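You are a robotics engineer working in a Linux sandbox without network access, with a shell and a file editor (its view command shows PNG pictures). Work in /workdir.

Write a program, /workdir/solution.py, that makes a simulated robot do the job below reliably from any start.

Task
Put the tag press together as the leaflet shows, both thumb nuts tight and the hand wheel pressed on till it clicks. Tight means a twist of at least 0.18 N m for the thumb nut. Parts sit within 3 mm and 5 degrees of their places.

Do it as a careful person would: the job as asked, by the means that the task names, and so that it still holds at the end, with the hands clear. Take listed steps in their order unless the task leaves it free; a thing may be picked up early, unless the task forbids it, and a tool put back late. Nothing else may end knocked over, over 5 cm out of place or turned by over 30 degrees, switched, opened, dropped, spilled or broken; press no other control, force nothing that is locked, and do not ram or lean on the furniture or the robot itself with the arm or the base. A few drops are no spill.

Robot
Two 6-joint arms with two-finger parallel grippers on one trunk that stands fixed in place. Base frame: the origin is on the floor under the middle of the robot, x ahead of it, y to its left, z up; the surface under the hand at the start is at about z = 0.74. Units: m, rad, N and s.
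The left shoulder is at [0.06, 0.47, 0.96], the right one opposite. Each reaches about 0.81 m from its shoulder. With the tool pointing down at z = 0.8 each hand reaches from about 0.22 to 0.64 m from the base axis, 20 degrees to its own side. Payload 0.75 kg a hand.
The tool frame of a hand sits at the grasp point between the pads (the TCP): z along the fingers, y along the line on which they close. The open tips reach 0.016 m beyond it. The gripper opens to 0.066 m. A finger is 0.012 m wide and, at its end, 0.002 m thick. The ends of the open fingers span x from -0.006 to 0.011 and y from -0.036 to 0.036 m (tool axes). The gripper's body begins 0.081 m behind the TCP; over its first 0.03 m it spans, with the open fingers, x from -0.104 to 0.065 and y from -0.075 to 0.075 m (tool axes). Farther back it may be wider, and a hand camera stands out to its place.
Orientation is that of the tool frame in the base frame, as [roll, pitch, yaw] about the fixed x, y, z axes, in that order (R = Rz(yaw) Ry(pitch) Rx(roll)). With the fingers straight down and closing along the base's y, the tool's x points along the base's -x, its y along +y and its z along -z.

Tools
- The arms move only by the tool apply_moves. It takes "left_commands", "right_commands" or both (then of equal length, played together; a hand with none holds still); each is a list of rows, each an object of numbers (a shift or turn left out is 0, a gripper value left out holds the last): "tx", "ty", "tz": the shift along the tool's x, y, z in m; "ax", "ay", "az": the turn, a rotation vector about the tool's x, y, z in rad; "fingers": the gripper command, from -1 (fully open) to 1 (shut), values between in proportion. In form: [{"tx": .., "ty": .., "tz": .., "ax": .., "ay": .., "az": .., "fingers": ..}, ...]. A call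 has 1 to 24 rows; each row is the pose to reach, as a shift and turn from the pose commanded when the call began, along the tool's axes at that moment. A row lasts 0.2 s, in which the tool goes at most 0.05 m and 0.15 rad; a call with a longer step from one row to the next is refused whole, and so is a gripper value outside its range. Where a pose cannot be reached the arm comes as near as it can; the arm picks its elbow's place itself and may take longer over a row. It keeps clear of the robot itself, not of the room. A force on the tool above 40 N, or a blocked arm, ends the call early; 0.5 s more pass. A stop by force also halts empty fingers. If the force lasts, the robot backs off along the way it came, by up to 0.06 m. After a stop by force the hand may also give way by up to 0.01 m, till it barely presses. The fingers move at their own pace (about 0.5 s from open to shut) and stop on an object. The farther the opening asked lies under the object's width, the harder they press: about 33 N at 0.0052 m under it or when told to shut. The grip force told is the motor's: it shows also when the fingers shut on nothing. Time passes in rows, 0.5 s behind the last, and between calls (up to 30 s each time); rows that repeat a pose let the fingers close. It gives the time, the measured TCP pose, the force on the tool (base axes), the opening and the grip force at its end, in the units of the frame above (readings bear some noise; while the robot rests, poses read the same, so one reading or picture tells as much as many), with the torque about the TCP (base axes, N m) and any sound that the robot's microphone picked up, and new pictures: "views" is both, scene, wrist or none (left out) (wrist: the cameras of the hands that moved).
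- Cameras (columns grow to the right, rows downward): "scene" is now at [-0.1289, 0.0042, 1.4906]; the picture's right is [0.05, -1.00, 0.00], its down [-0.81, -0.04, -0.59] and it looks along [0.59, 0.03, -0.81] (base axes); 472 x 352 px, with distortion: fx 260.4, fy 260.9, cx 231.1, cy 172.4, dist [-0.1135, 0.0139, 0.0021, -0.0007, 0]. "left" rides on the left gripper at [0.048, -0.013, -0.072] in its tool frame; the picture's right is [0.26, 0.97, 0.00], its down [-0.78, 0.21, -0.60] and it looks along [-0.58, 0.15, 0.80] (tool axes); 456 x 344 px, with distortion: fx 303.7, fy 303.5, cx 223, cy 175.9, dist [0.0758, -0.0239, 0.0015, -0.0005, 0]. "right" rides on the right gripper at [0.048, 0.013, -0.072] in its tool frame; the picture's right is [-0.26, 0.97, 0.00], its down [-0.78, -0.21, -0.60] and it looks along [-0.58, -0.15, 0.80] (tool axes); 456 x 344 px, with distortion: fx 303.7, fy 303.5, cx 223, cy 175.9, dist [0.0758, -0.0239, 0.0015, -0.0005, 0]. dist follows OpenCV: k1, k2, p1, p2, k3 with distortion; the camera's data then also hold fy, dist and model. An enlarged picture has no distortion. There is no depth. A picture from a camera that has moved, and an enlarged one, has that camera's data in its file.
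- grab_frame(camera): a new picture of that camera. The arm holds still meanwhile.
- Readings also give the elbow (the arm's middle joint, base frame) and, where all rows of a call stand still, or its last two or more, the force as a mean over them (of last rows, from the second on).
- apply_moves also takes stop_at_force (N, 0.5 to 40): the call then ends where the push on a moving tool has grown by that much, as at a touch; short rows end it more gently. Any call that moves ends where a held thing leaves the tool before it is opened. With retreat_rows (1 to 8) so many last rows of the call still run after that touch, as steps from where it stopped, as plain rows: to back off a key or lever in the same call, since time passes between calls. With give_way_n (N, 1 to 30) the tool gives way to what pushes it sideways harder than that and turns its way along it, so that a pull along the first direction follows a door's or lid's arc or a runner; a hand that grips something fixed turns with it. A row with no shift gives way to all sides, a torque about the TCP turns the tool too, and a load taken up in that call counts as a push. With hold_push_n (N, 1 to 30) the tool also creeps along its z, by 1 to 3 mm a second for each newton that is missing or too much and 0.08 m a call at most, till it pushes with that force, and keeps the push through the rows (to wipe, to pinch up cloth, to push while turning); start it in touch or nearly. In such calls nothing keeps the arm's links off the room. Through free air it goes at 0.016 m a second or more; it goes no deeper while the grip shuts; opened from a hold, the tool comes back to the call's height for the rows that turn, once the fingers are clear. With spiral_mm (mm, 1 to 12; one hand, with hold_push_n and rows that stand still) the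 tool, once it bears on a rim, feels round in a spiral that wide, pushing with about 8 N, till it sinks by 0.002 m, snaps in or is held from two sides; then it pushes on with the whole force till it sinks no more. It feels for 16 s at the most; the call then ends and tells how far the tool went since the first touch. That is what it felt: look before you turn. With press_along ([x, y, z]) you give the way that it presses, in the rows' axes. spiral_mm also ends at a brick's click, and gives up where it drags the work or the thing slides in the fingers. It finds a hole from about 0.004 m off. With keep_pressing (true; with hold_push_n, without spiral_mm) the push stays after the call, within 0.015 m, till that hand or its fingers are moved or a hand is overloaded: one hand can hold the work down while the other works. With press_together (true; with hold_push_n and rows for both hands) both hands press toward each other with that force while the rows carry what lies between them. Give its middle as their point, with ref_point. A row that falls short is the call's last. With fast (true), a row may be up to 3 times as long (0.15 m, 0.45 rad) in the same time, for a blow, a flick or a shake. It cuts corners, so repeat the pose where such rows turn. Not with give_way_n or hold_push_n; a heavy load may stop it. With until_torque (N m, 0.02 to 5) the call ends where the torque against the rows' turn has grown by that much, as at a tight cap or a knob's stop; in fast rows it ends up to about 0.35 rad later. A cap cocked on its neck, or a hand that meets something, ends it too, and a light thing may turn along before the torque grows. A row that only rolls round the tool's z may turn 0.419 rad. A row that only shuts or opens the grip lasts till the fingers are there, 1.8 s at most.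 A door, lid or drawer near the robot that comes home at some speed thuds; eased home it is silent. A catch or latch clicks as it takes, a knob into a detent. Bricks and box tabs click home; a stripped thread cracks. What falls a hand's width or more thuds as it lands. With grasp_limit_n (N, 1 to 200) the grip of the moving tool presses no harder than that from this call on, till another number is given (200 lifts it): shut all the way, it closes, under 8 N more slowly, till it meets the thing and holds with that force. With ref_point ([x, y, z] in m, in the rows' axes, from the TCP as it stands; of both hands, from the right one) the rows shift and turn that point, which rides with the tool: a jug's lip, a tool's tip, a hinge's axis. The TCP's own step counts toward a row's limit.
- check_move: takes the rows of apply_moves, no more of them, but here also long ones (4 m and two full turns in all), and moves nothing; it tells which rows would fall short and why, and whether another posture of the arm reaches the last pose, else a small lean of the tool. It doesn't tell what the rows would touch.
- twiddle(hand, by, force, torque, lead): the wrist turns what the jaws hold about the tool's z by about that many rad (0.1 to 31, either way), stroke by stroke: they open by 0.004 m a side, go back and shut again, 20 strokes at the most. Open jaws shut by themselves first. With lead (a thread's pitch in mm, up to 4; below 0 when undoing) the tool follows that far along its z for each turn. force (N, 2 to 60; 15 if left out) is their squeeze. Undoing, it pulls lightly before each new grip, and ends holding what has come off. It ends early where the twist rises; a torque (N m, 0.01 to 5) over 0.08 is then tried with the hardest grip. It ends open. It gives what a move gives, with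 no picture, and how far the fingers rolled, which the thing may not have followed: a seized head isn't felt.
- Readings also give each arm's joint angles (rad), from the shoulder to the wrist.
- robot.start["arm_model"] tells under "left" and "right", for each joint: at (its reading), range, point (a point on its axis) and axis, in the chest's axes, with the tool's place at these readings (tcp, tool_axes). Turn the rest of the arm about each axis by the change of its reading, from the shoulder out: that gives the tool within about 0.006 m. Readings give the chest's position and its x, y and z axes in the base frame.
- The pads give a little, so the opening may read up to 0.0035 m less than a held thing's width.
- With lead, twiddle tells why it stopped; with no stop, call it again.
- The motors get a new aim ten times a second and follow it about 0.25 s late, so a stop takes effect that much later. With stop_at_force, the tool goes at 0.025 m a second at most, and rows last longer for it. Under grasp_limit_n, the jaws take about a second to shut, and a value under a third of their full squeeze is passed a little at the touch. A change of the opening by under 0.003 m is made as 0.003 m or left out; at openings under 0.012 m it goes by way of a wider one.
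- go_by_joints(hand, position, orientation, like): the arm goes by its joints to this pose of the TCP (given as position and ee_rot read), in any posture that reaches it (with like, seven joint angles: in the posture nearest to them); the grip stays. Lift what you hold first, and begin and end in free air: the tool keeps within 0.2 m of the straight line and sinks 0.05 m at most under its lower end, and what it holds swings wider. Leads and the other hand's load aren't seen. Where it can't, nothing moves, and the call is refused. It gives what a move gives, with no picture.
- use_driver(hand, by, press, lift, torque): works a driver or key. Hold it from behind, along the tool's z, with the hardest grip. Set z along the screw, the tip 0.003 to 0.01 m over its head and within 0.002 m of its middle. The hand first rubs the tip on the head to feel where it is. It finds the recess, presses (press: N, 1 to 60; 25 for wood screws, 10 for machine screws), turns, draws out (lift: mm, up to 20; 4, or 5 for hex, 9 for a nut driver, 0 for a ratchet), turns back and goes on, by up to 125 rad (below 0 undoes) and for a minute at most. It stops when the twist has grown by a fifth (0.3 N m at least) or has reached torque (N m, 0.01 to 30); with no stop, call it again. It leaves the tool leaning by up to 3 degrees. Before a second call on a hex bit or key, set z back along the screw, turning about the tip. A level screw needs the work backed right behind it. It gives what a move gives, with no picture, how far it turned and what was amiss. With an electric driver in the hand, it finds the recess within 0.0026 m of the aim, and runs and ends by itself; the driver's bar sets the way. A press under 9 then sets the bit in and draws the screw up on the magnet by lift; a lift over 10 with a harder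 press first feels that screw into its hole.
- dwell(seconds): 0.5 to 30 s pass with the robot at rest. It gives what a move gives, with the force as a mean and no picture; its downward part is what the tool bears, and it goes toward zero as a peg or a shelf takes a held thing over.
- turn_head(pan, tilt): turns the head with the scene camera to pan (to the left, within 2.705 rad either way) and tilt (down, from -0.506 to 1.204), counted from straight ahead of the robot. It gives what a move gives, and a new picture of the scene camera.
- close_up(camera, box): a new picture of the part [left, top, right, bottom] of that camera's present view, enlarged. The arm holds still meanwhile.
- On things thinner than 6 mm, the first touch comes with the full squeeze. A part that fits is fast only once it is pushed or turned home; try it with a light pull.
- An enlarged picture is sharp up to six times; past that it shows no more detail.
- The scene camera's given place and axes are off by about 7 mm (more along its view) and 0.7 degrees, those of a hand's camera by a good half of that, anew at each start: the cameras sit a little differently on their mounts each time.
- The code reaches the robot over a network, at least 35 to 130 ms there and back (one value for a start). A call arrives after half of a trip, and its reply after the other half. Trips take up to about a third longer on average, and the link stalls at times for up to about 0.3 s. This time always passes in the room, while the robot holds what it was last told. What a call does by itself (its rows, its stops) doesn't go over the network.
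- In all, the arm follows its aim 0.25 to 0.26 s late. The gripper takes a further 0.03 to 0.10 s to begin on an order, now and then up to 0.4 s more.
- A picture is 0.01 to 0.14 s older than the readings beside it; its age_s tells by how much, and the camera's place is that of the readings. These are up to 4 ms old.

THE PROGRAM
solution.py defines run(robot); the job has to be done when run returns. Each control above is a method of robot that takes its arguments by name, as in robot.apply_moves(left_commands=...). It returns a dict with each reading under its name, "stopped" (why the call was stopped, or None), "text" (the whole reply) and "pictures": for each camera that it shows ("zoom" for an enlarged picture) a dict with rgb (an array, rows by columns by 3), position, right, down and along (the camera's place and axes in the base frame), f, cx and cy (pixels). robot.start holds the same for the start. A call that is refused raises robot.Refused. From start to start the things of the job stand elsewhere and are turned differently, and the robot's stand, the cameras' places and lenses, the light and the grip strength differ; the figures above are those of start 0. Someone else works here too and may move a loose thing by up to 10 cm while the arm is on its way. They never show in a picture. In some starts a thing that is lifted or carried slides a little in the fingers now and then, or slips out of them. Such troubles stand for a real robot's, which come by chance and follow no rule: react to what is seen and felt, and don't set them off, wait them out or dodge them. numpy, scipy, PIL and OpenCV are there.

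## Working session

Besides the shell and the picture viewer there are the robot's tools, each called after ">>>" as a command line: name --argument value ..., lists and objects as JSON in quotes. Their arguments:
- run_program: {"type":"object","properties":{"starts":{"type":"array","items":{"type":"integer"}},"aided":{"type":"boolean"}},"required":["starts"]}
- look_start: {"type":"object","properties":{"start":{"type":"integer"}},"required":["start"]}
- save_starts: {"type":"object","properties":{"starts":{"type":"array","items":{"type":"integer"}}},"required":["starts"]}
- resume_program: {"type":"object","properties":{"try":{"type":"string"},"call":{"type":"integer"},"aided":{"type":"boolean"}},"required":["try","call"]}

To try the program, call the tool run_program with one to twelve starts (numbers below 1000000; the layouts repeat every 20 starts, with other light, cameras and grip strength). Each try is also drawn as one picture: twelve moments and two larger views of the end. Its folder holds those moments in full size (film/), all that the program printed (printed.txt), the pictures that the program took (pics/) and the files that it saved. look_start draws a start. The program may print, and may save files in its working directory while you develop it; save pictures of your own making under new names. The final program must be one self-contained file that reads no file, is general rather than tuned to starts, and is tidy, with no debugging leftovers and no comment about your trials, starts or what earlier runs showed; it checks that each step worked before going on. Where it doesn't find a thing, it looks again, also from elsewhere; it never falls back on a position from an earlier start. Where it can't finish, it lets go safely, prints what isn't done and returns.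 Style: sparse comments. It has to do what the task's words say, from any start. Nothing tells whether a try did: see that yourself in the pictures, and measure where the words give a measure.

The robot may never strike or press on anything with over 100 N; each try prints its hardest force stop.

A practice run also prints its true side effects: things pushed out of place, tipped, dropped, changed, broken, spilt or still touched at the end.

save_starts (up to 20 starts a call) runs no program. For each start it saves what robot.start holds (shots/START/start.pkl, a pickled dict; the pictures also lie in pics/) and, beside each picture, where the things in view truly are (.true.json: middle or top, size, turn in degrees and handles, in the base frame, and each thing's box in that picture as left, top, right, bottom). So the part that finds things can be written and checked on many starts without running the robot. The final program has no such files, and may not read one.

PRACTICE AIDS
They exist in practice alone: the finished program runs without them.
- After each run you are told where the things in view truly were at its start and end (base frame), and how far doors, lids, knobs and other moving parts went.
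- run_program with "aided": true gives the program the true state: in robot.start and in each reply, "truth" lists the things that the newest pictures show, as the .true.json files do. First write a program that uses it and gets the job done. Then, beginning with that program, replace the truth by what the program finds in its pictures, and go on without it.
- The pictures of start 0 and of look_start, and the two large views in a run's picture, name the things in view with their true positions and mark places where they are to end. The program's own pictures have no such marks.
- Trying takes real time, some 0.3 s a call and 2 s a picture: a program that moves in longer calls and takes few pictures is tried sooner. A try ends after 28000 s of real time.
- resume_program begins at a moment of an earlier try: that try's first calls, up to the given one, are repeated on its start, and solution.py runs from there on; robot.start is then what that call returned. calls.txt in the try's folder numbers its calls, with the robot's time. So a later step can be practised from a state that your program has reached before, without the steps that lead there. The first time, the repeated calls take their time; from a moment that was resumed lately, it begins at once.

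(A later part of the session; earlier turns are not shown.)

```bash
cd /workdir && cp solution.py tmp/final_b.py && sed -n 1,20p solution.py && echo ... && sed -n 1300,1770p solution.py
```

```text
"""Puts the tag press together. Lengths are in mm except in the calls to the robot."""
import cv2
import numpy as np
from scipy import ndimage
from scipy.spatial import ConvexHull
from scipy.spatial.transform import Rotation

DEG = np.pi / 180
EX, EY, EZ = np.eye(3)
DOWN = np.diag([-1.0, 1.0, -1.0])


# ---------------------------------------------------------------- poses

def rot(v):
    return cv2.Rodrigues(np.asarray(v, float))[0]


def rotvec(R):
    return Rotation.from_matrix(R[:3, :3]).as_rotvec()
...
# ---------------------------------------------------------------- moving among the things, and the hands' cameras

class Bench(Scene):
    ROUND = (90, 40), (-90, 40), (-60, 200), (70, 200), (0, 340), (-200, 120)

    def __init__(self, robot):
        super().__init__(robot)
        self.arms, self.origin, self.tried = [Arm(robot, 'left'), Arm(robot, 'right')], None, []
        self.arms[0].other, self.arms[1].other = self.arms[::-1]

    def set_origin(self, origin):
        self.origin = origin
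        for arm in self.arms:
            arm.origin = origin

    def track_frame(self):
        """Takes note if the frame has slid."""
        view = self.close_up_of((0, 0, 40))
        shot = view, self.camera, [(s, T, 0.6) for s, T in self.loose()]
        on_board = spread((20, 20, 0.05), (0.02, 0.02, 4))
        fit = search(shot, self.press, [WORLD], 24, on_board, keep=2)[0]
        if fit.score < 0.42:
            far = search(shot, self.press, [turn(EZ, a * DEG) for a in range(-36, 37, 4)], 120, on_board, blur=3)[0]
            fit = far if far.score > fit.score + 0.05 else fit
        if fit.score > 0.36 and np.linalg.norm(twist(fit.T) * [1, 1, 0, 0, 0, 100]) > 0.8:
            self.shift_world(inv(pose((*fit.T[:2, 3], 0), rot(EZ * yaw_of(fit.T)))))

    def shift_world(self, back):
        self.camera, self.board = back @ self.camera, back @ self.board
        self.set_origin(back @ self.origin)
        self.stands = [(shape, back @ T) for shape, T in self.stands]
        for part in self.parts:
            part.T = back @ part.T if part.seat is None else part.T

    def gap(self, P, *skip):
        """How near the points come to anything, up to 20 mm."""
        x, _, z = apply(inv(self.board), P).T
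        gap = min(20, z.min() + BOARD_THICKNESS, (LEAFLET_FOOT + LEAFLET_LEAN * z - x).min() + 5)
        for shape, T in [(BOARD, self.board)] + self.stands + self.things(*skip):
            Q = apply(inv(T), P)
            near = ((Q > shape.low - gap) & (Q < shape.high + gap)).all(1)
            if near.any():
                gap = min(gap, shape.depth(Q[near]).min())
        return gap

    def hand_gaps(self, arm, T, width, part=None):
        """The room round the fingers, and round the rest of the hand, but for the part itself."""
        fingers, _, on_fingers, on_palm = arm.hand(width)
        corners = apply(inv(T), np.vstack([apply(U, shape.points) for shape, U in self.things(part)]))
        corners = corners[(np.abs(corners) < 85).all(1)]
        poke = fingers.depth(corners).min() if len(corners) else 20
        return min(poke, self.gap(apply(T, on_fingers), part)), self.gap(apply(T, on_palm), part)

    def misgiving(self, arm, tools):
        """A cost for tool poses like those that were tried in vain for the present step."""
        return sum((3 * np.exp(-(((tools - T)[..., :3, :] / [0.3, 0.3, 0.3, 20]) ** 2).sum((-1, -2)))
                    for other, T in self.tried if other is arm), np.zeros(tools.shape[:-2]))

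    def travel(self, arm, T):
        """Takes the tool to a pose in free air, over whatever is in the way."""
        for other in self.arms:
            if other is not arm and not other.busy:
                self.park(other)
        P, start, T = arm.bulk(), arm.tool(), arm.within_reach(T)
        ends = [(apply(U, P), self.gap(apply(U, P))) for U in (start, T)]
        for height in (0, 25, 50, 75, 100, 120, 140, 165, 200):
            A, B = (arm.within_reach(raised(U, max(0, height - Q[:, 2].min()))) for U, (Q, _) in zip((start, T), ends))
            a, b = arm.joints(A), arm.joints(B)
            n = int(np.abs(b - a) @ [600, 600, 450, 200, 200, 120] / 22) + 1
            across = [a + (b - a) * (k + 1) / n for k in range(n)]
            up, down = arm.line(start, A, 20), arm.line(B, T, 20)
            needs = [min(ends[0][1] - 1.5, 4)] * len(up) + [min(ends[1][1] - 1.5, 4)] * len(down)
            needs += [min(14, ends[0][1] - 1 + 8 * k + height / 10, ends[1][1] - 1 + height / 10 + 8 * (n - 1 - k))
                      for k in range(n)]
            if all(self.gap(apply(arm.tool(q), P)) > need for q, need in zip(up + down + across, needs)):
                break
        pace = 25 if arm.held else 40
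        arm.run(up[-1:] + across[-1:] if len(up) < 3 else up + across[-1:], pace)
        if np.abs(offset(T, B)[:3]).max() > 1:
            arm.move(T, 20)

    def park(self, arm):
        if not arm.parked():
            if self.origin is None:
                arm.run([arm.home], 40)
            else:
                arms, self.arms = self.arms, [arm]
                try:
                    self.travel(arm, arm.tool(arm.home))
                finally:
                    self.arms = arms

    def shot(self, arm, view, things):
        """A hand's picture, with the things that may hide what is sought in it."""
        tool = arm.tool()
        others = [(arm.hand()[0], tool, 1.5)] + [(s, T, 0.6) for s, T in things]
        if arm.held:
            others.append((arm.held.kind.shape, tool @ arm.in_hand, 1.0))
        return view, arm.camera(), others

    def sight(self, arm, view, least=110, wide=False):
        """Corrects the arm's calibration by what its camera shows of the frame."""
        shot = self.shot(arm, view, self.loose())
        if len(arm.sightings) < 3:
            about = [shot[1] @ pose((0, 0, d)) @ turn(EZ, a * DEG) @ inv(shot[1])
                     for a in (-6, -3, 0, 3, 6) for d in (-12, 0, 12)]
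            fit = search(shot, self.press, about, 60, spread(20, 5), keep=6)[0]
        else:
            fit = search(shot, self.press, [WORLD], 30 if wide else 16, spread(3, 1), keep=3 if wide else 2)[0]
        good = fit.count > least and fit.score > 0.42
        if good:
            camera = inv(fit.T) @ shot[1]
            R, t = camera[:3, :3], camera[:3, 3]
            carry = np.block([[R, np.cross(np.eye(3), t) @ R], [0 * R, R]])
            arm.calibrate(camera, carry.T @ fit.info @ carry)
        return good

    def sight_near(self, arm, T):
        """Corrects the calibration from the nearest place to this pose where the frame shows past the held part."""
        P, best = arm.bulk(), (-np.inf, None)
        around = [(arm.hand()[0], inv(arm.mount), 1.5), (arm.held.kind.shape, inv(arm.mount) @ arm.in_hand, 1.0)]
        grid = range(-75, 76, 25)
        steps = [(np.array([x, y, z]), a) for x in grid for y in grid for z in (5, 35) for a in (0, 22)]
        for far, shift, lean in sorted((2.5 * np.linalg.norm(s) + 3 * a, tuple(s), a) for s, a in steps):
            U = pose(shift) @ T @ turn(EY, lean * DEG)
            if 260 - far < best[0]:
                break
            if arm.strain(U) < 4 and self.gap(apply(U, P)) > 10:
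                seen = min(len(arm.lens.outline(self.press, inv(U @ arm.mount), around)[0]), 260)
                if seen > 110 and seen - far > best[0]:
                    best = seen - far, U
        if best[1] is not None:
            self.travel(arm, best[1])
            self.sight(arm, arm.look(), wide=True)

    def stances(self, arm, point, distance=230):
        """Easy tool poses, one for each turn of the hand, from which its camera looks at a point."""
        shoulder, stances = unit((apply(self.origin, arm.chain.shoulder) - point) * [1, 1, 0]), []
        for yaw in range(-180, 180, 20):
            options = []
            for tilt in range(0, 51, 10):
                R = rot(np.cross(EZ, shoulder) * tilt * DEG) @ rot(EZ * yaw * DEG) @ DOWN
                T = pose(point, R) @ pose(-arm.mount[:3, 3] - distance * arm.mount[:3, 2])
                T = raised(T, max(0, 150 - apply(T, arm.bulk())[:, 2].min()))
                if apply(T, arm.bulk())[:, 0].max() < 170:
                    options.append((arm.strain(T) + tilt / 100, tilt, T))
            if options and min(options)[0] < 2:
                stances.append(min(options)[2])
        return sorted(stances, key=lambda T: arm.joints(T)[5])

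    def calibrate(self, arm):
        """Looks at the frame from several sides, to learn where the hand and its camera truly are."""
        stances = self.stances(arm, (0, 0, 55))
        chosen = np.linspace(0, len(stances) - 1, 5).round().astype(int) if stances else []
        views, tones = [], []
        for k, index in enumerate(list(chosen) + list(range(1, len(stances), 3))):
            arm.set_opening((FULL_OPENING, 44, 24)[k % 3])
            self.travel(arm, stances[index])
            views.append((arm.look(), finger_tips(arm.width)))
            if self.sight(arm, views[-1][0]):
                tones += list(tones_at(self.shot(arm, views[-1][0], self.things()), BOARD_POINTS))
            if len(arm.sightings) >= 5:
                break
        if len(arm.sightings) < 3:
            arm.sightings = []
            raise Trouble(f'the {arm.name} hand could not see the frame')
        arm.mount = pose(-self.find_fingers(arm, views)) @ arm.told_mount
        arm.board_tone = np.median(tones, 0)

    @staticmethod
    def find_fingers(arm, views):
        """How far the fingertips lie from where the hand's camera expects them."""
        shots = [((view, arm.told_mount, []), tips) for view, tips in views]
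        depths = [pose(d * arm.told_mount[:3, 2]) for d in range(-24, 25, 2)]
        guesses = [fit.T for shot, tips in shots for fit in search(shot, tips, depths, 40, spread(6, 0.6), keep=8)[:3]]
        pairs = [[refine([shot], tips, T, spread(0.7, 0.6), reaches=(3, 2)) for shot, tips in shots] for T in guesses]
        best = max(pairs, key=lambda fits: sum(fit.score for fit in fits))
        info = [fit.info[:3, :3] + 0.1 * np.eye(3) for fit in best]
        return np.linalg.solve(sum(info), sum(w @ fit.T[:3, 3] for w, fit in zip(info, best)))

    def look_from(self, arm, T):
        if not arm.sightings:
            self.calibrate(arm)
        arm.set_opening(FULL_OPENING)
        self.travel(arm, T)
        view = arm.look()
        self.sight(arm, view, 240)
        return self.shot(arm, view, [])

    def search_press(self, kind):
        """Looks from all sides for parts of this kind that lie on or beside the press, however askew."""
        shots = [(self.close_up_of((0, 0, 40)), self.camera, [])]
        for arm in self.arms:
            stances = self.stances(arm, (15, 0, 50), 290)
            shots += [self.look_from(arm, T) for T in stances[:-1:len(stances) // 3 + 1] + stances[-1:]]
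            self.park(arm)
        self.parts = [p for p in self.parts if p not in self.spare(kind)]
        while self.missing(kind) and (T := Evidence(self, kind, shots).best_pose()) is not None:
            self.parts.append(Part(kind, T))
        self.survey(self.spare(kind))

    def look_round(self, kind):
        """Searches for a part with the scene camera, then from above with the hands' cameras."""
        for arm in self.arms:
            self.park(arm)
        self.survey()
        shots = []
        for x, y in self.ROUND:
            for arm in self.arms:
                if not self.spare(kind) and (stances := self.stances(arm, (x, y * arm.side, 0))):
                    steepest = min(stances, key=lambda T: (T @ arm.mount)[2, 2])
                    shots.append(self.look_from(arm, steepest))
                    self.recognise(shots[-1:], [kind])
        if not self.spare(kind):
            self.recognise(shots, [kind], lenient=True)

    def locate(self, arm, part, known=False):
        """Finds a loose part exactly, in a picture from the hand."""
        kind, view = part.kind, arm.look()
        self.sight(arm, view, 240)
        shot, cam = self.shot(arm, view, self.things(part)), arm.camera()
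        pixel = view.project(apply(inv(cam), part.T[:3, 3]))
        prior = spread((12, 12, 3), (5, 5, 12))
        fit = search(shot, kind.shape, [part.T], 36, prior, blur=3)[0]
        guesses = [] if known else self.lying_poses(kind, view, cam, pixel, 15 if kind.radius < 40 else 5)
        others = search(shot, kind.shape, guesses, 36, prior, keep=12, blur=3) if guesses else []
        if others := [f for f in others if f.count > 0.5 * fit.count and not self.clashes(kind, f.T, part)]:
            other = others[0]
            other.T = kind.nearest(other.T, part.T)
            alike = np.linalg.norm(offset(other.T, part.T)[3:]) < 60 * DEG
            fit = other if other.score > fit.score + (0 if alike else 0.1) else fit
        if flat := self.lying_flat(kind, fit.T) + self.lying_flat(kind, part.T):
            lying = search(shot, kind.shape, flat, 24, spread((5, 5, 0.8), (0.5, 0.5, 5)))[0]
            fit = lying if lying.score > 0.85 * fit.score else fit
        if kind in (BLOCK, BRIDGE) and not known:
            ways = [refine([shot], kind.shape, fit.T @ U, spread(0.5, 0.5), reaches=(2, 2))
                    for U in (UPRIGHT, UPSIDE_DOWN)]
            fit = max(ways, key=lambda way: way.score + 0.025 * way.T[2, 2])
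        if fit.score < 0.33 * FAINT.get(kind, 1) or fit.count < 40:
            self.mistaken.append((kind, part.T[:3, 3]))
            raise Trouble(f'the {kind.name} is not where it was seen')
        part.T = self.settled(kind, fit.T, cam)

    def check_hold(self, arm, view):
        """Measures how the held part sits in the fingers. Returns how far it had moved there."""
        kind, before = arm.held.kind, arm.in_hand
        shot = view, arm.mount, [(arm.hand()[0], WORLD, 1.2), (self.press, inv(arm.tool()), 0.3)]
        whole = len(view.outline(kind.shape, inv(arm.mount) @ before, [(arm.hand()[0], inv(arm.mount), 1.2)])[0])
        kept = refine([shot], kind.shape, before, spread((1.2, 0.5, 1.2), (0.8, 2, 0.8)))
        turned = [pose(PAD) @ turn(EY, a * DEG) @ pose(-PAD) @ before for a in range(-24, 25, 4)]
        slid = search(shot, kind.shape, turned, 30, spread((6, 0.7, 6), (1, 5, 1)), keep=5)[0]
        plain = slid.score > max(0.42, kept.score + 0.05) and slid.count > 45
        fit = slid if plain and slid.score * slid.count > 1.15 * kept.score * kept.count else kept
        if fit.score > 0.25 and min(fit.count, kept.count) > max(30, 0.6 * whole):
            arm.in_hand = fit.T
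        return np.linalg.norm(apply(arm.in_hand, kind.points) - apply(before, kind.points), axis=1).max()


# ---------------------------------------------------------------- choosing hands and grips

def viewing(tool, T):
    """One tool pose or many, drawn back and aside till the camera has a part at T in full view."""
    seen = np.einsum('...ji,...j->...i', tool[..., :3, :3], T[:3, 3] - tool[..., :3, 3])
    view = tool.copy()
    view[..., :3, 3] += tool[..., :3, 0] * (np.clip(seen[..., :1], -25, 25) + 22) - 55 * tool[..., :3, 2]
    return view


def opening(width, T):
    """How wide the fingers open round a part at T: there is less room inside the frame."""
    return min(width + (6 if (np.abs(T[:2, 3]) < (40, 55)).all() else 11), FULL_OPENING)


class Stop:
    """A pose that a part may be taken from or brought to, with the cost of each hand, grip and twin there."""

    def __init__(self, bench, part, T, role, tools=None, arms=None, slack=0.0):
        self.bench, self.part, self.T, self.role, self.arms = bench, part, T, role, arms or bench.arms
        self.slack = slack
        kind = part.kind
        self.tools = T @ (kind.tools if tools is None else tools)
        self.cost = np.full((len(self.arms),) + self.tools.shape[:2], np.inf)
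        self.checked = np.zeros(self.cost.shape, bool)
        for a, arm in enumerate(self.arms):
            lowest = (self.tools[..., 2, :3] @ arm.hand(30)[1].points.T).min(-1) + self.tools[..., 2, 3]
            tilt = np.arccos(np.clip(self.tools[..., :3, 2] @ (kind.way if role == 'seat' else -EZ), -1, 1)) / DEG
            use = (lowest > -3) & (tilt < 66) & (role != 'seat' or kind.way[1] * arm.side <= 0)
            if use.any():
                gives = (0, 0, 0, 0) if role == 'seat' else (0, 3, 20)
                strain = np.max([arm.strain(U, give) for U, give in zip(self.way(self.tools[use]), gives)], 0)
                above = unit((self.tools[use] @ arm.mount - T)[:, :3, 3] - 40 * self.tools[use][:, :3, 2])[:, 2]
                grazing = np.maximum(0.6 - above, 0) * (role != 'seat')
                doubt = bench.misgiving(arm, self.tools[use])
                self.cost[a][use] = strain + (tilt[use] / 60) ** 2 + 25 * grazing ** 2 + doubt

    def way(self, H):
        """The tool poses that go with gripping there."""
        kind = self.part.kind
        if self.role != 'seat':
            return [H, raised(H, 20), viewing(H, self.T)]
        return [pose(-kind.way * d) @ H for d in np.linspace(0, kind.rims[0] + 12, 4)]

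    def check(self, a, g, t, width):
        """Adds what the hand would come near to the cost. Returns whether that was known already."""
        if self.checked[a, g, t]:
            return True
        self.checked[a, g, t] = True
        arm, H, seated = self.arms[a], self.tools[g, t], self.role == 'seat'
        own = self.part.kind.shape.depth(apply(inv(self.T) @ H, arm.hand(width)[3])).min()
        fingers, palm = 20, own + 1
        for k, U in enumerate(self.way(H)):
            if not seated and k == 2:
                f, p = np.subtract(self.bench.hand_gaps(arm, arm.within_reach(U), FULL_OPENING, self.part), (6, 4))
                blocked = min(f, p) < 0
            else:
                f, p = np.min([self.bench.hand_gaps(arm, U, w, self.part) for w in (width, opening(width, self.T))], 0)
                blocked = min(f + 0.8, p - 1, palm - 1) < -self.slack
            if blocked:
                self.cost[a, g, t] = np.inf
                return False
            fingers, palm = min(fingers, f), min(palm, p)
        self.cost[a, g, t] += (5 * max(1 - fingers / 5, 0) ** 2 + 8 * max(0.4 - fingers, 0)
                               + 3 * max(1 - palm / 14, 0) ** 2 + 3 * max(3.5 - palm, 0))
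        return False


def free_spots(bench, part, lies):
    """Poses in which the part could be put down on the board."""
    kind, found = part.kind, []
    for x in (-122, -70, -15, 40):
        for y in range(-200, 201, 40):
            for lie in lies:
                for yaw in kind.yaws(lie, 30):
                    T = pose((x, y, 0)) @ turn(EZ, yaw) @ lie
                    P = apply(T, kind.points[::3]) * [1, 1, 0.2] + [0, 0, 12]
                    if bench.beyond_board(P).max() < -4 and bench.gap(P, part) > 11:
                        found.append(T)
    return found


def best_route(start, between, goals):
    """The cheapest chain of moves from start to a goal, each as (from, to, arm, grip), and its cost."""
    grips = start.part.kind.grips
    extra = np.array([g.cost for g in grips]) + 2.5
    stops = [start] + between + goals
    costs = np.array([s.cost.min(-1) for s in stops])
    while True:
        reached, trail, best = np.r_[0, np.full(len(stops) - 1, np.inf)], [], (np.inf, 0, 0)
        for hop in range(4 if between else 1):
            reached[1 + len(between):] = np.inf
            taken = (reached[:, None, None] + costs + extra).reshape(len(stops), -1)
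            brought = taken.min(0) + costs.reshape(len(stops), -1)
            trail.append((brought.argmin(1), taken.argmin(0)))
            reached = np.r_[np.inf, brought.min(1)[1:]]
            goal = 1 + len(between) + reached[1 + len(between):].argmin()
            best = min(best, (reached[goal], hop, goal))
        total, hop, to = best
        if not np.isfinite(total):
            return [], total
        route, known = [], True
        for hold, source in trail[hop::-1]:
            a, g = divmod(hold[to], len(grips))
            for k in (to, source[hold[to]]):
                known &= stops[k].check(a, g, stops[k].cost[a, g].argmin(), grips[g].width)
                costs[k, a, g] = stops[k].cost[a, g].min()
            route.insert(0, (stops[source[hold[to]]], stops[to], a, g))
            to = source[hold[to]]
        if known:
            return route, total


class Move:
    """One part to be carried by one hand to a seat or to a spot on the way."""

    def __init__(self, route, cost):
        start, self.to, a, g = route[0]
        self.part, self.arm, self.cost = start.part, start.arms[a], cost
        self.grip, self.tool = self.part.kind.grips[g], start.tools[g, start.cost[a, g].argmin()]


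class Planner:
    """Plans for one part; what lies round its seats and spots is worked out once."""

    def __init__(self, bench, part):
        self.bench, self.part, self.between = bench, part, None
        taken = [p.seat for p in bench.seated() if p.kind is part.kind]
        self.goals = [Stop(bench, part, T, 'seat') for k, T in enumerate(part.kind.seats) if k not in taken]

    def plan(self, stay=None):
        """Without a hand that has looked at the part, and had better stay, its place counts as roughly known."""
        part, kind = self.part, self.part.kind
        start = Stop(self.bench, part, part.T, 'start', slack=0.7 if stay else 6)
        if stay:
            q = stay.rough_joints(viewing(start.tools, part.T))[0]
            start.cost += 1.0
            start.cost[self.bench.arms.index(stay)] -= np.exp(-np.abs(q - stay.q).max(-1) / (12 * DEG))
        route, cost = best_route(start, [], self.goals)
        if cost > 7.5:
            if self.between is None:
                flat, _ = kind.levelled(part.T)
                lies = kind.lies[:1] if abs(flat[2, 3] - kind.lies[0][2, 3]) < 0.1 and flat[2, 2] > 0 else kind.lies[:3]
                self.between = [Stop(self.bench, part, T, 'spot') for T in free_spots(self.bench, part, lies)]
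            route, cost = best_route(start, self.between, self.goals)
        return Move(route, cost) if route else None


def clear_ways(bench, part):
    """Shifts that would slide a part into the open, the best first."""
    P, ways = apply(part.T, part.kind.points[::2]), []
    least = min(bench.gap(P + 2 * EZ, part), 0) - 0.7
    for way in spin(EZ, np.arange(24) * 15 * DEG) @ EX:
        for length in range(5, 91, 5):
            Q = P + length * way
            if bench.gap(Q + 2 * EZ, part) < least:
                break
            room = min(bench.gap(Q * [1, 1, 0] + 14 * EZ, part), 14)
            remote = np.linalg.norm(np.abs(Q.mean(0)[:2] + (40, 0)) - (0, 120))
            if length >= 25:
                ways.append((remote / 25 + length / 40 - room, length * way))
    return [shift for _, shift in sorted(ways, key=lambda w: w[0])]


def best_drag(bench, part):
    """A hand, its pose with the shut fingertips on top of a part, and the shift that draws the part into the open."""
    shape, back = part.kind.shape, inv(part.T)
    P = apply(part.T, part.kind.points)
    P = P[~shape.hides(apply(back, part.T[:3, 3] + 1000 * EZ), part.kind.points)
          & np.all([shape.holds(apply(back, P + (x, y, -4))) for x in (-3, 3) for y in (-3, 3)], 0)]
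    P = P[np.unique(np.round(P / 12), axis=0, return_index=True)[1]]
    leans = [np.eye(3)] + [rot(axis * a * DEG) for axis in spin(EZ, np.arange(8) * 45 * DEG) @ EX for a in (20, 40, 55)]
    tools = np.array([pose(p, lean @ R @ DOWN) @ pose(-TIP) for p in P for lean in leans
                      for R in spin(EZ, np.arange(8) * 45 * DEG)]).reshape(-1, 4, 4)
    awkward = np.linalg.norm((tools @ pose(TIP) - part.T)[:, :2, 3], axis=1) / 15 + 3 * (1 + tools[:, 2, 2])
    for shift in clear_ways(bench, part)[:60:6] if len(tools) else []:
        costs = np.array([np.maximum(arm.strain(raised(tools, 15)), arm.strain(pose(shift) @ tools))
                          + awkward + bench.misgiving(arm, tools) for arm in bench.arms])
        for a, k in zip(*np.unravel_index(np.argsort(costs, axis=None)[:400], costs.shape)):
            arm, T = bench.arms[a], tools[k]
            if np.isfinite(costs[a, k]) and all(min(bench.hand_gaps(arm, pose(s) @ T, 0, part)) > 2.5
                                                for s in (0 * shift, 15 * EZ, shift / 2, shift)):
                return arm, T, shift
    raise Trouble(f'the {part.kind.name} lies where no hand gets at it')


def best_sweep(bench, stud):
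    """The longest easy stroke on a nut at this place: the hand, its grip, the nut's pose to begin with, the angle."""
    best = -np.inf, None
    turned = np.array([pose(stud) @ turn(EZ, -a * DEG) for a in range(0, 720, 10)])
    for arm in bench.arms:
        for tilt in range(-55, 56, 5):
            grip = Grip((0, 0, NUT_GRIP), FLATS, rot(FLATS * tilt * DEG) @ -EZ, 27).T
            tools = turned @ grip
            strain = np.maximum(arm.strain(tools), arm.strain(raised(tools, 10)))
            for k in np.nonzero(strain[:36] < 6)[0]:
                if bench.gap(apply(raised(tools[k], NUT_HOME - stud[2]), arm.hand(NUT_OPENING)[3])) < 10:
                    strain[k::36] = np.inf
            doubt = bench.misgiving(arm, tools)
            smooth = np.abs(np.diff(arm.rough_joints(tools)[0], axis=0)).max(1) < 30 * DEG
            for first in range(36):
                for last in range(first + 6, first + 34, 3):
                    if not smooth[first:last].all() or strain[first:last + 1].max() > 6:
                        break
                    merit = np.log(last - first) - abs(tilt) / 60 - (strain[first:last + 1].max() + doubt[first]) / 8
                    if merit > best[0]:
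                        best = merit, (arm, grip, turned[first], (last - first) * 10 * DEG)
    if best[1] is None:
        raise Trouble('no hand can turn the thumb nut')
    return best[1]


# ---------------------------------------------------------------- taking parts up and putting them down
```

```bash
cd /workdir && sed -n 1770,2298p solution.py
```

```text
# ---------------------------------------------------------------- taking parts up and putting them down

def carried(arm, goal, shift):
    """The tool pose that has the held part at its goal, but for a shift."""
    return pose(shift) @ goal @ inv(arm.in_hand)


def astray(arm, goal, q=None):
    """Where the held part is, counted from its goal."""
    return (arm.tool(q) @ arm.in_hand - goal)[:3, 3]


def likely_opening(misses, scale):
    """The sideways shift most likely to go in, after the part was held up at these."""
    steps = np.arange(-5, 5.1, 0.25)
    grid = np.stack(np.meshgrid(steps, steps), -1) * scale
    odds = sum(w * np.exp(-(grid ** 2).sum(-1) / (2 * s * s)) for w, s in ((1, 0.9), (0.06, 2.3)))
    for miss in misses:
        odds *= 1 - 0.7 * np.exp(-(((grid - miss * scale) ** 2).sum(-1) / 1.2) ** 2)
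    return grid.reshape(-1, 2)[cv2.GaussianBlur(odds, (0, 0), 3).argmax()]


class Handling(Bench):
    def fetch(self, kind):
        """Picks up a loose part of this kind. Returns the move that it was taken for, if it was taken."""
        if not self.spare(kind):
            self.look_round(kind)
        planners = [Planner(self, p) for p in self.spare(kind)]
        options = [(move.cost, k, move) for k, move in enumerate(p.plan() for p in planners) if move]
        if not planners:
            raise Trouble(f'no {kind.name} is in sight')
        if not options:
            return self.drag_clear(planners[0].part)
        _, k, move = min(options)
        for looks in range(4):
            arm, part = move.arm, move.part
            if not arm.sightings:
                self.calibrate(arm)
            arm.set_opening(FULL_OPENING)
            self.travel(arm, viewing(move.tool, part.T))
            self.track_frame()
            self.locate(arm, part)
            if kind is not WHEEL and self.seat_under(part) and self.inspect(arm, part):
                return None
            move = planners[k].plan(stay=arm)
            if not move:
                return self.drag_clear(part)
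            change = np.abs(arm.joints(viewing(move.tool, part.T)) - arm.q).max()
            if move.arm is arm and (change < 20 * DEG or looks):
                self.grasp(move)
                return move
        raise Trouble(f'no grip was found for the {kind.name}')

    def drag_clear(self, part):
        """Draws a part that can't be gripped where it lies into the open, under the shut fingertips."""
        for look in (True, False):
            arm, tool, shift = best_drag(self, part)
            if not arm.sightings:
                self.calibrate(arm)
            if look:
                arm.set_opening(FULL_OPENING)
                self.travel(arm, viewing(tool, part.T))
                self.locate(arm, part)
                if self.seat_under(part) and self.inspect(arm, part):
                    return
        self.tried.append((arm, tool))
        arm.open_to(0)
        self.travel(arm, raised(tool, 15))
        arm.move(tool, 4, -4 * EZ)
        arm.wipe(pose(shift) @ tool, 4)
        arm.move(raised(arm.tool(), 25), 7, 0 * EZ)
        raise Trouble(f'the {part.kind.name} had to be drawn clear first')

    def grasp(self, move):
        arm, part, grip = move.arm, move.part, move.grip
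        on_part, wide = inv(part.T) @ move.tool, opening(grip.width, part.T)
        self.tried.append((arm, move.tool))
        self.travel(arm, backed(move.tool, 28))
        self.locate(arm, part, known=True)
        tool = part.T @ on_part
        if np.linalg.norm(tool[:3, 3] - move.tool[:3, 3]) > 6:
            raise Trouble(f'the {part.kind.name} has moved')
        arm.open_to(wide)
        for backs in ((18, 9, 0), (9, 0), (9, 0)):
            for back in backs:
                arm.move(raised(backed(tool, back), 0.7), 5)
            miss = twist(inv(tool) @ arm.tool())
            if (np.abs(miss[:3] + 0.7 * EZ) < (2.2, 3, 1.7)).all():
                break
        if np.linalg.norm(miss[:3]) > 7:
            raise Trouble(f'the {arm.name} hand did not get to the {part.kind.name}')
        arm.open_to(0)
        if not -5.5 < arm.width - grip.width < 2.5:
            arm.open_to(wide)
            arm.move(backed(tool, 40))
            raise Trouble(f'the fingers missed the {part.kind.name}')
        self.parts.remove(part)
        arm.held, arm.grip = part, grip
        arm.in_hand = inv(on_part @ screw(twist(inv(tool) @ arm.tool()) * [1, 0, 1, 0, 1, 0]))
        self.lift(arm, part.T)
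        self.check_hold(arm, arm.look())

    def way_out(self, arm):
        """The least shift aside after which nothing stands over the hand and its load."""
        P = apply(arm.tool(), arm.bulk()) + 8 * EZ
        least = min(self.gap(P), 0) - 2
        for length in range(0, 61, 10):
            for aside in length * spin(EZ, np.arange(8 if length else 1) * 45 * DEG) @ EX:
                path = np.r_[np.linspace(0 * EZ, aside, 4), aside + np.outer(range(6, 100, 6), EZ)]
                if all(self.gap(P + shift) > least for shift in path):
                    return 1.4 * aside
        return 0 * EZ

    def lift(self, arm, T):
        """Draws the gripped part free from this pose; if it is cocked in a seat, it is set straight first."""
        kind, out = arm.held.kind, EZ
        seat = kind.nearest(min(kind.seats, key=lambda S: np.linalg.norm((T - S)[:3, 3])), T)
        shift, angle = np.split(offset(T, seat), 2)
        short, beside = -shift @ kind.way, np.linalg.norm(np.cross(shift, kind.way))
        if short < kind.rims[0] + 3 and beside < 6 and np.linalg.norm(angle) < 20 * DEG:
            T, out = pose(-short * kind.way) @ seat, -kind.way
            shifts = [0 * out, 22 * out]
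        elif (aside := self.way_out(arm)).any():
            shifts = [8 * out, 8 * out + aside, 22 * out + aside]
        else:
            shifts = [22 * out]
        for shift in shifts:
            arm.move(carried(arm, T, shift), 7)
        if astray(arm, T) @ out < 8:
            self.let_go(arm, arm.tool() @ arm.in_hand)
            raise Trouble(f'the {kind.name} is caught')

    def watch(self, arm):
        """Measures anew how the held part and the frame lie before the hand."""
        view = arm.look()
        moved = self.check_hold(arm, view)
        self.sight(arm, view)
        return moved

    def best_turn(self, arm, T, role):
        """The pose, turned to suit the way that the held part sits in the fingers, or None if no turn does."""
        twins = arm.held.kind.twins
        stop = Stop(self, arm.held, T, role, (twins @ inv(arm.in_hand))[None], [arm], slack=2.0)
        cost = stop.cost[0, 0]
        while np.isfinite(cost.min()) and not stop.check(0, 0, cost.argmin(), arm.grip.width):
            pass
        return T @ twins[cost.argmin()] if np.isfinite(cost.min()) else None

    def let_go(self, arm, T):
        part = arm.held
        arm.ease()
        arm.held, part.T = None, T
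        self.parts.append(part)
        arm.open_to(opening(arm.grip.width, T))

    def feed(self, arm, goal, way, rims, shift=0):
        """Takes the held part along its way, past one rim after the other. Returns the joints where it was held up."""
        for rim in rims + [0]:
            # a brass block has to lean its foot outward to pass the end of the steel roller
            out = np.sign(goal[1, 3]) if arm.held.kind is BLOCK and rims and rim < 15 else 0
            aim = nudged(goal, np.r_[0.6 * out * EY, 1.5 * DEG * out * EX])
            for mark in (rim + 4.5, max(rim - 4.5, -2.5)):
                while (short := -astray(arm, goal) @ way) > max(mark + 2.7, 0.2):
                    step, stuck = mark if short < mark + 16 else short - 12, []
                    for force in (None, 3 * way + 4 * out * EY):
                        arm.move(carried(arm, aim, shift - way * step), 4, force)
                        if -astray(arm, goal) @ way < step + 2.7 + (step > mark):
                            break
                        stuck.append(arm.q)
                    else:
                        return stuck
        return [arm.q]

    def put_down(self, arm, T):
        self.travel(arm, carried(arm, T, 20 * EZ))
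        self.watch(arm)
        self.feed(arm, T, -EZ, [])
        self.let_go(arm, T)
        arm.move(backed(arm.tool(), 30), 7)

    def set_aside(self, arm):
        """Puts the held part down on the nearest free spot that suits it."""
        part, now = arm.held, arm.tool() @ arm.in_hand
        self.check_hold(arm, arm.look())
        for lie in part.kind.lies:
            for T in sorted(free_spots(self, part, [lie]), key=lambda T: np.linalg.norm((T - now)[:3, 3])):
                if (T := self.best_turn(arm, T, 'spot')) is not None:
                    return self.put_down(arm, T)
        spot = pose((-122, 60 * arm.side, 0), now[:3, :3])
        self.put_down(arm, raised(spot, -apply(spot @ inv(arm.in_hand), arm.bulk())[:, 2].min()))

    def seat_under(self, part):
        """The number and the pose of the free seat in which the part lies, or None."""
        kind, taken = part.kind, [p.seat for p in self.seated() if p.kind is part.kind]
        for k, seat in enumerate(kind.seats):
            seat = kind.nearest(seat, part.T)
            shift, angle = np.split(offset(part.T, seat), 2)
            angle -= (angle @ seat[:3, :3] @ kind.axis) * (seat[:3, :3] @ kind.axis)
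            if k not in taken and np.linalg.norm(shift) < 2.4 and np.linalg.norm(angle) < 4 * DEG:
                return k, pose(shift * EX * (kind is BED)) @ seat
        return None

    def take_as_seated(self, part):
        if seat := self.seat_under(part):
            part.seat, part.T = seat
            self.update_press()
        return bool(seat)

    def inspect(self, arm, part):
        """Looks with two cameras whether a part lies in its seat, or short of it."""
        kind, view = part.kind, arm.look()
        self.sight(arm, view)
        shot = self.shot(arm, view, self.things(part))
        shots = [shot, (self.close_up_of(part.T[:3, 3]), self.camera, shot[2] + [(arm.hand()[1], arm.tool(), 5)])]
        play = (0.5 + 3 * EX * (kind is BED)) * (1 - np.abs(kind.way))
        home = refine(shots, kind.shape, part.T, spread(play + 0.1, 0.8))
        short = max((refine(shots, kind.shape, pose(-kind.way * d) @ part.T, spread(play + 1, 2))
                     for d in np.arange(4, kind.rims[0] + 5, 4)), key=lambda fit: fit.score)
        fit = short if 0.85 * short.score > home.score and (part.T - short.T)[:3, 3] @ kind.way > 4.2 else home
        if fit.score < 0.25:
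            raise Trouble(f'the {kind.name} is not to be seen in its seat')
        part.T = fit.T
        return self.take_as_seated(part)


# ---------------------------------------------------------------- the steps of the job

class Assembly(Handling):
    PATIENCE = 12
    in_work = None

    def line_up(self, arm, goal):
        """Brings the held part before its seat, by what the cameras show."""
        kind = arm.held.kind
        self.sight_near(arm, carried(arm, goal, -kind.way * (kind.rims[0] + 20)))
        self.travel(arm, carried(arm, goal, -kind.way * (kind.rims[0] + 20)))
        arm.move(carried(arm, goal, -kind.way * (kind.rims[0] + 12)), 4)
        self.watch(arm)

    def withdraw(self, arm, goal):
        kind = arm.held.kind
        out = kind.rims[0] + 14 + astray(arm, goal) @ kind.way
        if out > 0 and np.linalg.norm(np.cross(astray(arm, goal), kind.way)) < 15:
            arm.move(pose(-kind.way * out) @ arm.tool(), 5, 0 * EZ)

    def insert(self, arm, goal):
        """Brings the held part to its seat; where it is held up, it is drawn back and aimed anew."""
        kind = arm.held.kind
        way, across = kind.way, align(-EZ, kind.way)[:, :2]
        self.tried.append((arm, carried(arm, goal, 0 * way)))
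        self.line_up(arm, goal)
        misses, nearest, shift = [], np.inf, 0 * way
        for tries in range(1, 31):
            home = 7 if kind is WHEEL else min(1.4 + 0.3 * tries, 3, kind.rims[-1] - 1)
            stuck = self.feed(arm, goal, way, kind.rims, shift)
            if -astray(arm, goal) @ way < home or tries % 3 == 1:
                if self.watch(arm) > 2:
                    misses, stuck = [], []
                    T = carried(arm, goal, 0 * way)
                    if min(self.hand_gaps(arm, T, arm.width)) < -1 or not np.isfinite(arm.strain(T, 3)):
                        raise Trouble(f'the {kind.name} has slid in the fingers')
            short, sideways = -astray(arm, goal) @ way, astray(arm, goal) @ across
            if short < home:
                if (np.abs(sideways) < CENTRED.get(kind, np.inf) * (1 + tries / 12)).all():
                    return
                stuck = []
            if short < nearest - 3:
                misses, nearest = [], short
            misses += stuck
            shift = across @ likely_opening([astray(arm, goal, q) @ across for q in misses], (kind is not BED, 1))
            if tries % 10:
                arm.move(carried(arm, goal, shift - way * (short + 10)), 4, 0 * way)
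            else:
                self.withdraw(arm, goal)
                self.track_frame()
                self.line_up(arm, goal)
        raise Trouble(f'the {kind.name} does not go in')

    def fit_part(self, kind):
        """Takes one part to its seat, or to a spot from which it can be taken there."""
        self.in_work = kind
        move = self.fetch(kind)
        if not move:
            return
        arm, part = move.arm, move.part
        goal = self.best_turn(arm, move.to.T, move.to.role)
        if goal is None:
            raise Trouble(f'the {kind.name} sits badly in the fingers')
        if move.to.role != 'seat':
            self.put_down(arm, goal)
            return
        try:
            self.insert(arm, goal)
            if kind is WHEEL:
                arm.busy = True
                self.press_on(arm, part)
        except Slipped:
            if np.linalg.norm(np.cross(astray(arm, goal), kind.way)) > 6:
                raise
        except Trouble:
            self.withdraw(arm, goal)
            raise
        self.let_go(arm, goal)
        arm.move(pose(-kind.way * 12) @ arm.tool(), 4)
        arm.move(pose(-kind.way * max(kind.rims[0], 20)) @ goal @ inv(arm.in_hand), 8)
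        if part.fast:
            self.take_as_seated(part)
        else:
            self.inspect(arm, part)

    def grip_nut(self, arm, nut, grip):
        """Shuts the fingers squarely on a nut that lies between them."""
        for tries in range(8):
            shot = self.shot(arm, arm.look(), [(self.press, WORLD)])
            fit = search(shot, NUT.shape, [nut.T], 24, spread((4, 4, 0.4), (0.1, 0.1, 5)), keep=3)[0]
            off = twist(inv(fit.T @ grip) @ arm.tool())
            if fit.score < 0.3:
                raise Trouble('the thumb nut is not between the fingers')
            nut.T = pose(fit.T[:3, 3], rot(EZ * yaw_of(fit.T)))
            off = np.abs(np.r_[off, arm.tool()[2, :3] @ off[:3]])
            if (off < np.array([3, 2.4, 3, 0.15, 0.15, 0.15, 2.2]) * (1 + tries / 10)).all():
                break
            arm.move(raised(nut.T @ grip, 8), 7)
            arm.move(nut.T @ grip, 5)
        else:
            raise Trouble('the hand did not get to the thumb nut')
        arm.open_to(0)
        if abs(arm.width - 27) > 3.5:
            raise Trouble('the fingers missed the thumb nut')

    @staticmethod
    def stroke(arm, nut, angle):
        """Turns the gripped nut clockwise by up to this angle. Returns whether it came to a stand."""
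        axis, start, left = pose(nut.T[:3, 3]), arm.tool(), max(nut.T[2, 3] - NUT_HOME, 0)
        moved = lambda a: raised(axis @ turn(EZ, -a) @ inv(axis), -min(a * PITCH / (2 * np.pi), left))
        step, pace = (7.5 * DEG, 50) if left > 2.5 else (5 * DEG, 30)
        angles = np.linspace(0, angle, round(angle / step) + 1)[1:]
        path = [arm.joints(arm.within_reach(moved(a) @ start)) for a in angles]
        rows, limit = arm.rows_along(arm.aims_for(path, -2 * EZ), pace), TWIST
        for some in np.array_split(rows, (len(rows) + 21) // 22):
            if stopped := arm.play(some, until_torque=limit):
                arm.ease()
                break
            limit = float(np.clip(TWIST + 0.17 - arm.moment[2], 0.12, TWIST))
        done = moved(angles[np.abs(np.array(path) - arm.q).sum(1).argmin()])
        nut.T = done @ nut.T
        if arm.width < 23 or np.linalg.norm((done @ start - arm.tool())[:3, 3]) > 8:
            raise Trouble('the hand has left the thumb nut')
        return bool(stopped) and 'torque' in stopped

    @staticmethod
    def twists(arm, nut, steps):
        """Turns the hand clockwise round the nut in small steps, and gives the steady twist after each."""
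        axis, start = pose(nut.T[:3, 3]), arm.tool()
        poses = [axis @ turn(EZ, -3 * DEG * (k + 1)) @ inv(axis) @ start for k in range(steps)]
        for aim in arm.aims_for([arm.joints(arm.within_reach(T)) for T in poses], -EZ):
            if arm.play([aim]):
                raise Trouble('the hand was stopped at the thumb nut')
            yield arm.moment[2]

    def pull_tight(self, arm, nut, grip):
        """Turns a seated nut on till it is firm. Returns the twist that it took, less the arm's own friction."""
        friction = np.mean(list(self.twists(arm, nut, 4))[1:])
        arm.move(nut.T @ grip, 5)
        self.grip_nut(arm, nut, grip)
        start, most = arm.tool(), 0
        for reading in self.twists(arm, nut, 12):
            most = max(most, reading - friction)
            if most > FIRM_TWIST:
                break
        nut.T = nut.T @ turn(EZ, yaw_of(arm.tool() @ inv(start)))
        arm.ease()
        return most

    def tighten(self, nut):
        """Runs a nut down stroke by stroke, and pulls it tight."""
        arm, grip, first, sweep = best_sweep(self, nut.T[:3, 3])
        if not arm.sightings:
            self.calibrate(arm)
        at_start = lambda T: NUT.nearest(pose(T[:3, 3], rot(EZ * yaw_of(T))), first @ turn(EZ, -11 * DEG))
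        turned = lambda T: wrap(yaw_of(first) - yaw_of(T) - 160 * DEG) + 160 * DEG
        self.tried.append((arm, first @ grip))
        arm.set_opening(NUT_OPENING)
        for T in (viewing(first @ grip, nut.T), backed(first @ grip, 25)):
            self.travel(arm, T)
            self.locate(arm, nut, known=True)
        if np.linalg.norm((nut.T - NUT.seats[nut.seat])[:2, 3]) > 7:
            nut.seat = None
            raise Trouble('the thumb nut has come off its stud')
        nut.T, down, pulls = at_start(nut.T), False, [0]
        arm.move(nut.T @ grip, 6)
        for _ in range(int(20 * np.pi / sweep) + 5):
            if down:
                pulls.append(self.pull_tight(arm, nut, grip))
                down = pulls[-1] > 0.08
            else:
                self.grip_nut(arm, nut, grip)
                down = self.stroke(arm, nut, sweep - turned(nut.T))
            arm.open_to(NUT_OPENING)
            # a weak grip slips before the nut is firm
            if tight := pulls[-1] > FIRM_TWIST or min(pulls[-2:]) > TWIST:
                break
            back, nut.T = turned(nut.T) - turned(at_start(nut.T)), at_start(nut.T)
            marks = np.r_[back / DEG - 8:20:-20, 12, 5, 0]
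            arm.run([arm.joints(arm.within_reach(nut.T @ turn(EZ, -a * DEG) @ grip)) for a in marks], 100)
        arm.move(backed(arm.tool(), 30))
        self.locate(arm, nut, known=True)
        if not tight or nut.T[2, 3] > NUT_HOME + 2.5:
            raise Trouble('the thumb nut is not tight')
        print(f'A thumb nut is tight, at {pulls[-1]:.2f} N m.')
        nut.fast = True

    def brace(self, arm):
        """Sets the fingertips against the posts, opposite the wheel, so that the frame can't slide."""
        options = []
        for pitch in np.arange(15, 56, 5) * DEG:
            for way in SIDES:
                tips = (0, 50 + 5 * np.sin(pitch), REST + 22)
                T = backed(Grip(tips, way * EX, rot(EX * pitch) @ -EY, 0).T, 8)
                if min(self.hand_gaps(arm, backed(T, 7), 44)) > 2:
                    options.append((max(arm.strain(T), arm.strain(backed(T, 45))) + abs(pitch - 0.6), len(options), T))
        if not options or not np.isfinite(min(options)[0]):
            raise Trouble('the frame cannot be held')
        T = min(options)[2]
        if not arm.sightings:
            self.calibrate(arm)
        arm.set_opening(44)
        self.travel(arm, backed(T, 45))
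        self.sight(arm, arm.look(), wide=True)
        arm.move(backed(T, 10), 7)
        arm.move(T, 4, -8 * EY)

    def press_on(self, arm, wheel):
        """Pushes the wheel harder and harder, rocking it so that it doesn't bind, till it clicks."""
        other = arm.other
        self.brace(other)
        start, braced, arm.heard, other.heard = arm.tool(), other.tool(), '', ''
        hub = start @ arm.in_hand @ pose(-15 * EZ)
        for most, lean in ((76, 1.5 * DEG), (74, 0.6 * DEG)):
            leans = [turn(rot(EZ * a * DEG) @ EX, lean) for a in range(0, 361, 45)]
            rocking = [start] + [hub @ T @ inv(hub) @ start for T in leans] + [start]
            for force in (8, 12, *range(16, 31, 2)):
                # the arm counts as blocked if it trails too far; a push that slants outward spares its first joint
                slants = [force * EY + out * EX for out in range(13)]
                slant = min(slants, key=lambda f: max(arm.trail(f), most))
                stopped = other.push([braced], -np.clip(force - 6, 8, 18) * EY) or arm.push(rocking, slant)
                wheel.fast = any(sound in arm.heard + other.heard for sound in ('snap', 'click'))
                if wheel.fast or stopped or (arm.tool() - start)[1, 3] > 16:
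                    break
            if wheel.fast or not stopped:
                break
        arm.ease()
        other.play([other.aim])
        other.ease()
        if not wheel.fast:
            raise Trouble('the hand wheel did not click')

    def clear(self):
        """Empties both hands and takes them out of the way."""
        for arm in self.arms:
            arm.busy = False
        for arm in sorted(self.arms, key=lambda a: a.held is None):
            arm.play([arm.aim])
            if arm.has_lost_hold():
                arm.held = None
            elif arm.held:
                self.set_aside(arm)
            elif self.origin is not None and apply(arm.tool(), PAD)[2] < 150:
                arm.open_to(arm.width + 8)
                arm.move(backed(arm.tool(), 15), 7)
            self.park(arm)

    def take_stock(self):
        self.clear()
        if self.origin is None:
            self.set_origin(self.find_frame())
        else:
            self.track_frame()
        self.survey()
        if self.in_work and len(self.in_work.seats) > sum(p.kind is self.in_work for p in self.seated()):
            self.search_press(self.in_work)

    def next_step(self):
        """The first thing in the leaflet's order that is still to do, as words and as an action."""
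        for kind in KINDS:
            seated = [p for p in self.seated() if p.kind is kind]
            for part in seated:
                if kind is NUT and not part.fast:
                    return 'a thumb nut is not tight', lambda: self.tighten(part)
                if kind is WHEEL and not part.fast:
                    part.seat = None
                    return self.next_step()
            if len(seated) < len(kind.seats):
                return f'a {kind.name} is not in its place', lambda: self.fit_part(kind)
        return None

    def assemble(self):
        """Returns what could not be done, or None."""
        in_order, tries, progress = False, 0, -1
        while step := self.next_step():
            state = sum(1 + p.fast for p in self.seated())
            tries += 1
            if state > progress:
                tries, progress, self.tried = 0, state, []
            if tries > self.PATIENCE:
                return step[0]
            try:
                if not in_order:
                    self.take_stock()
                    in_order = True
                step[1]()
            except Exception as trouble:
                print(f'Trying again: {trouble}')
                in_order = False
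        return None

    def work(self):
        undone = self.assemble()
        for _ in range(3):
            try:
                self.clear()
                break
            except Exception as trouble:
                print(f'The hands are not yet clear: {trouble}')
        print(f'Not finished: {undone}, and the steps after it are not done.' if undone else 'The press is assembled.')


def run(robot):
    Assembly(robot).work()
```

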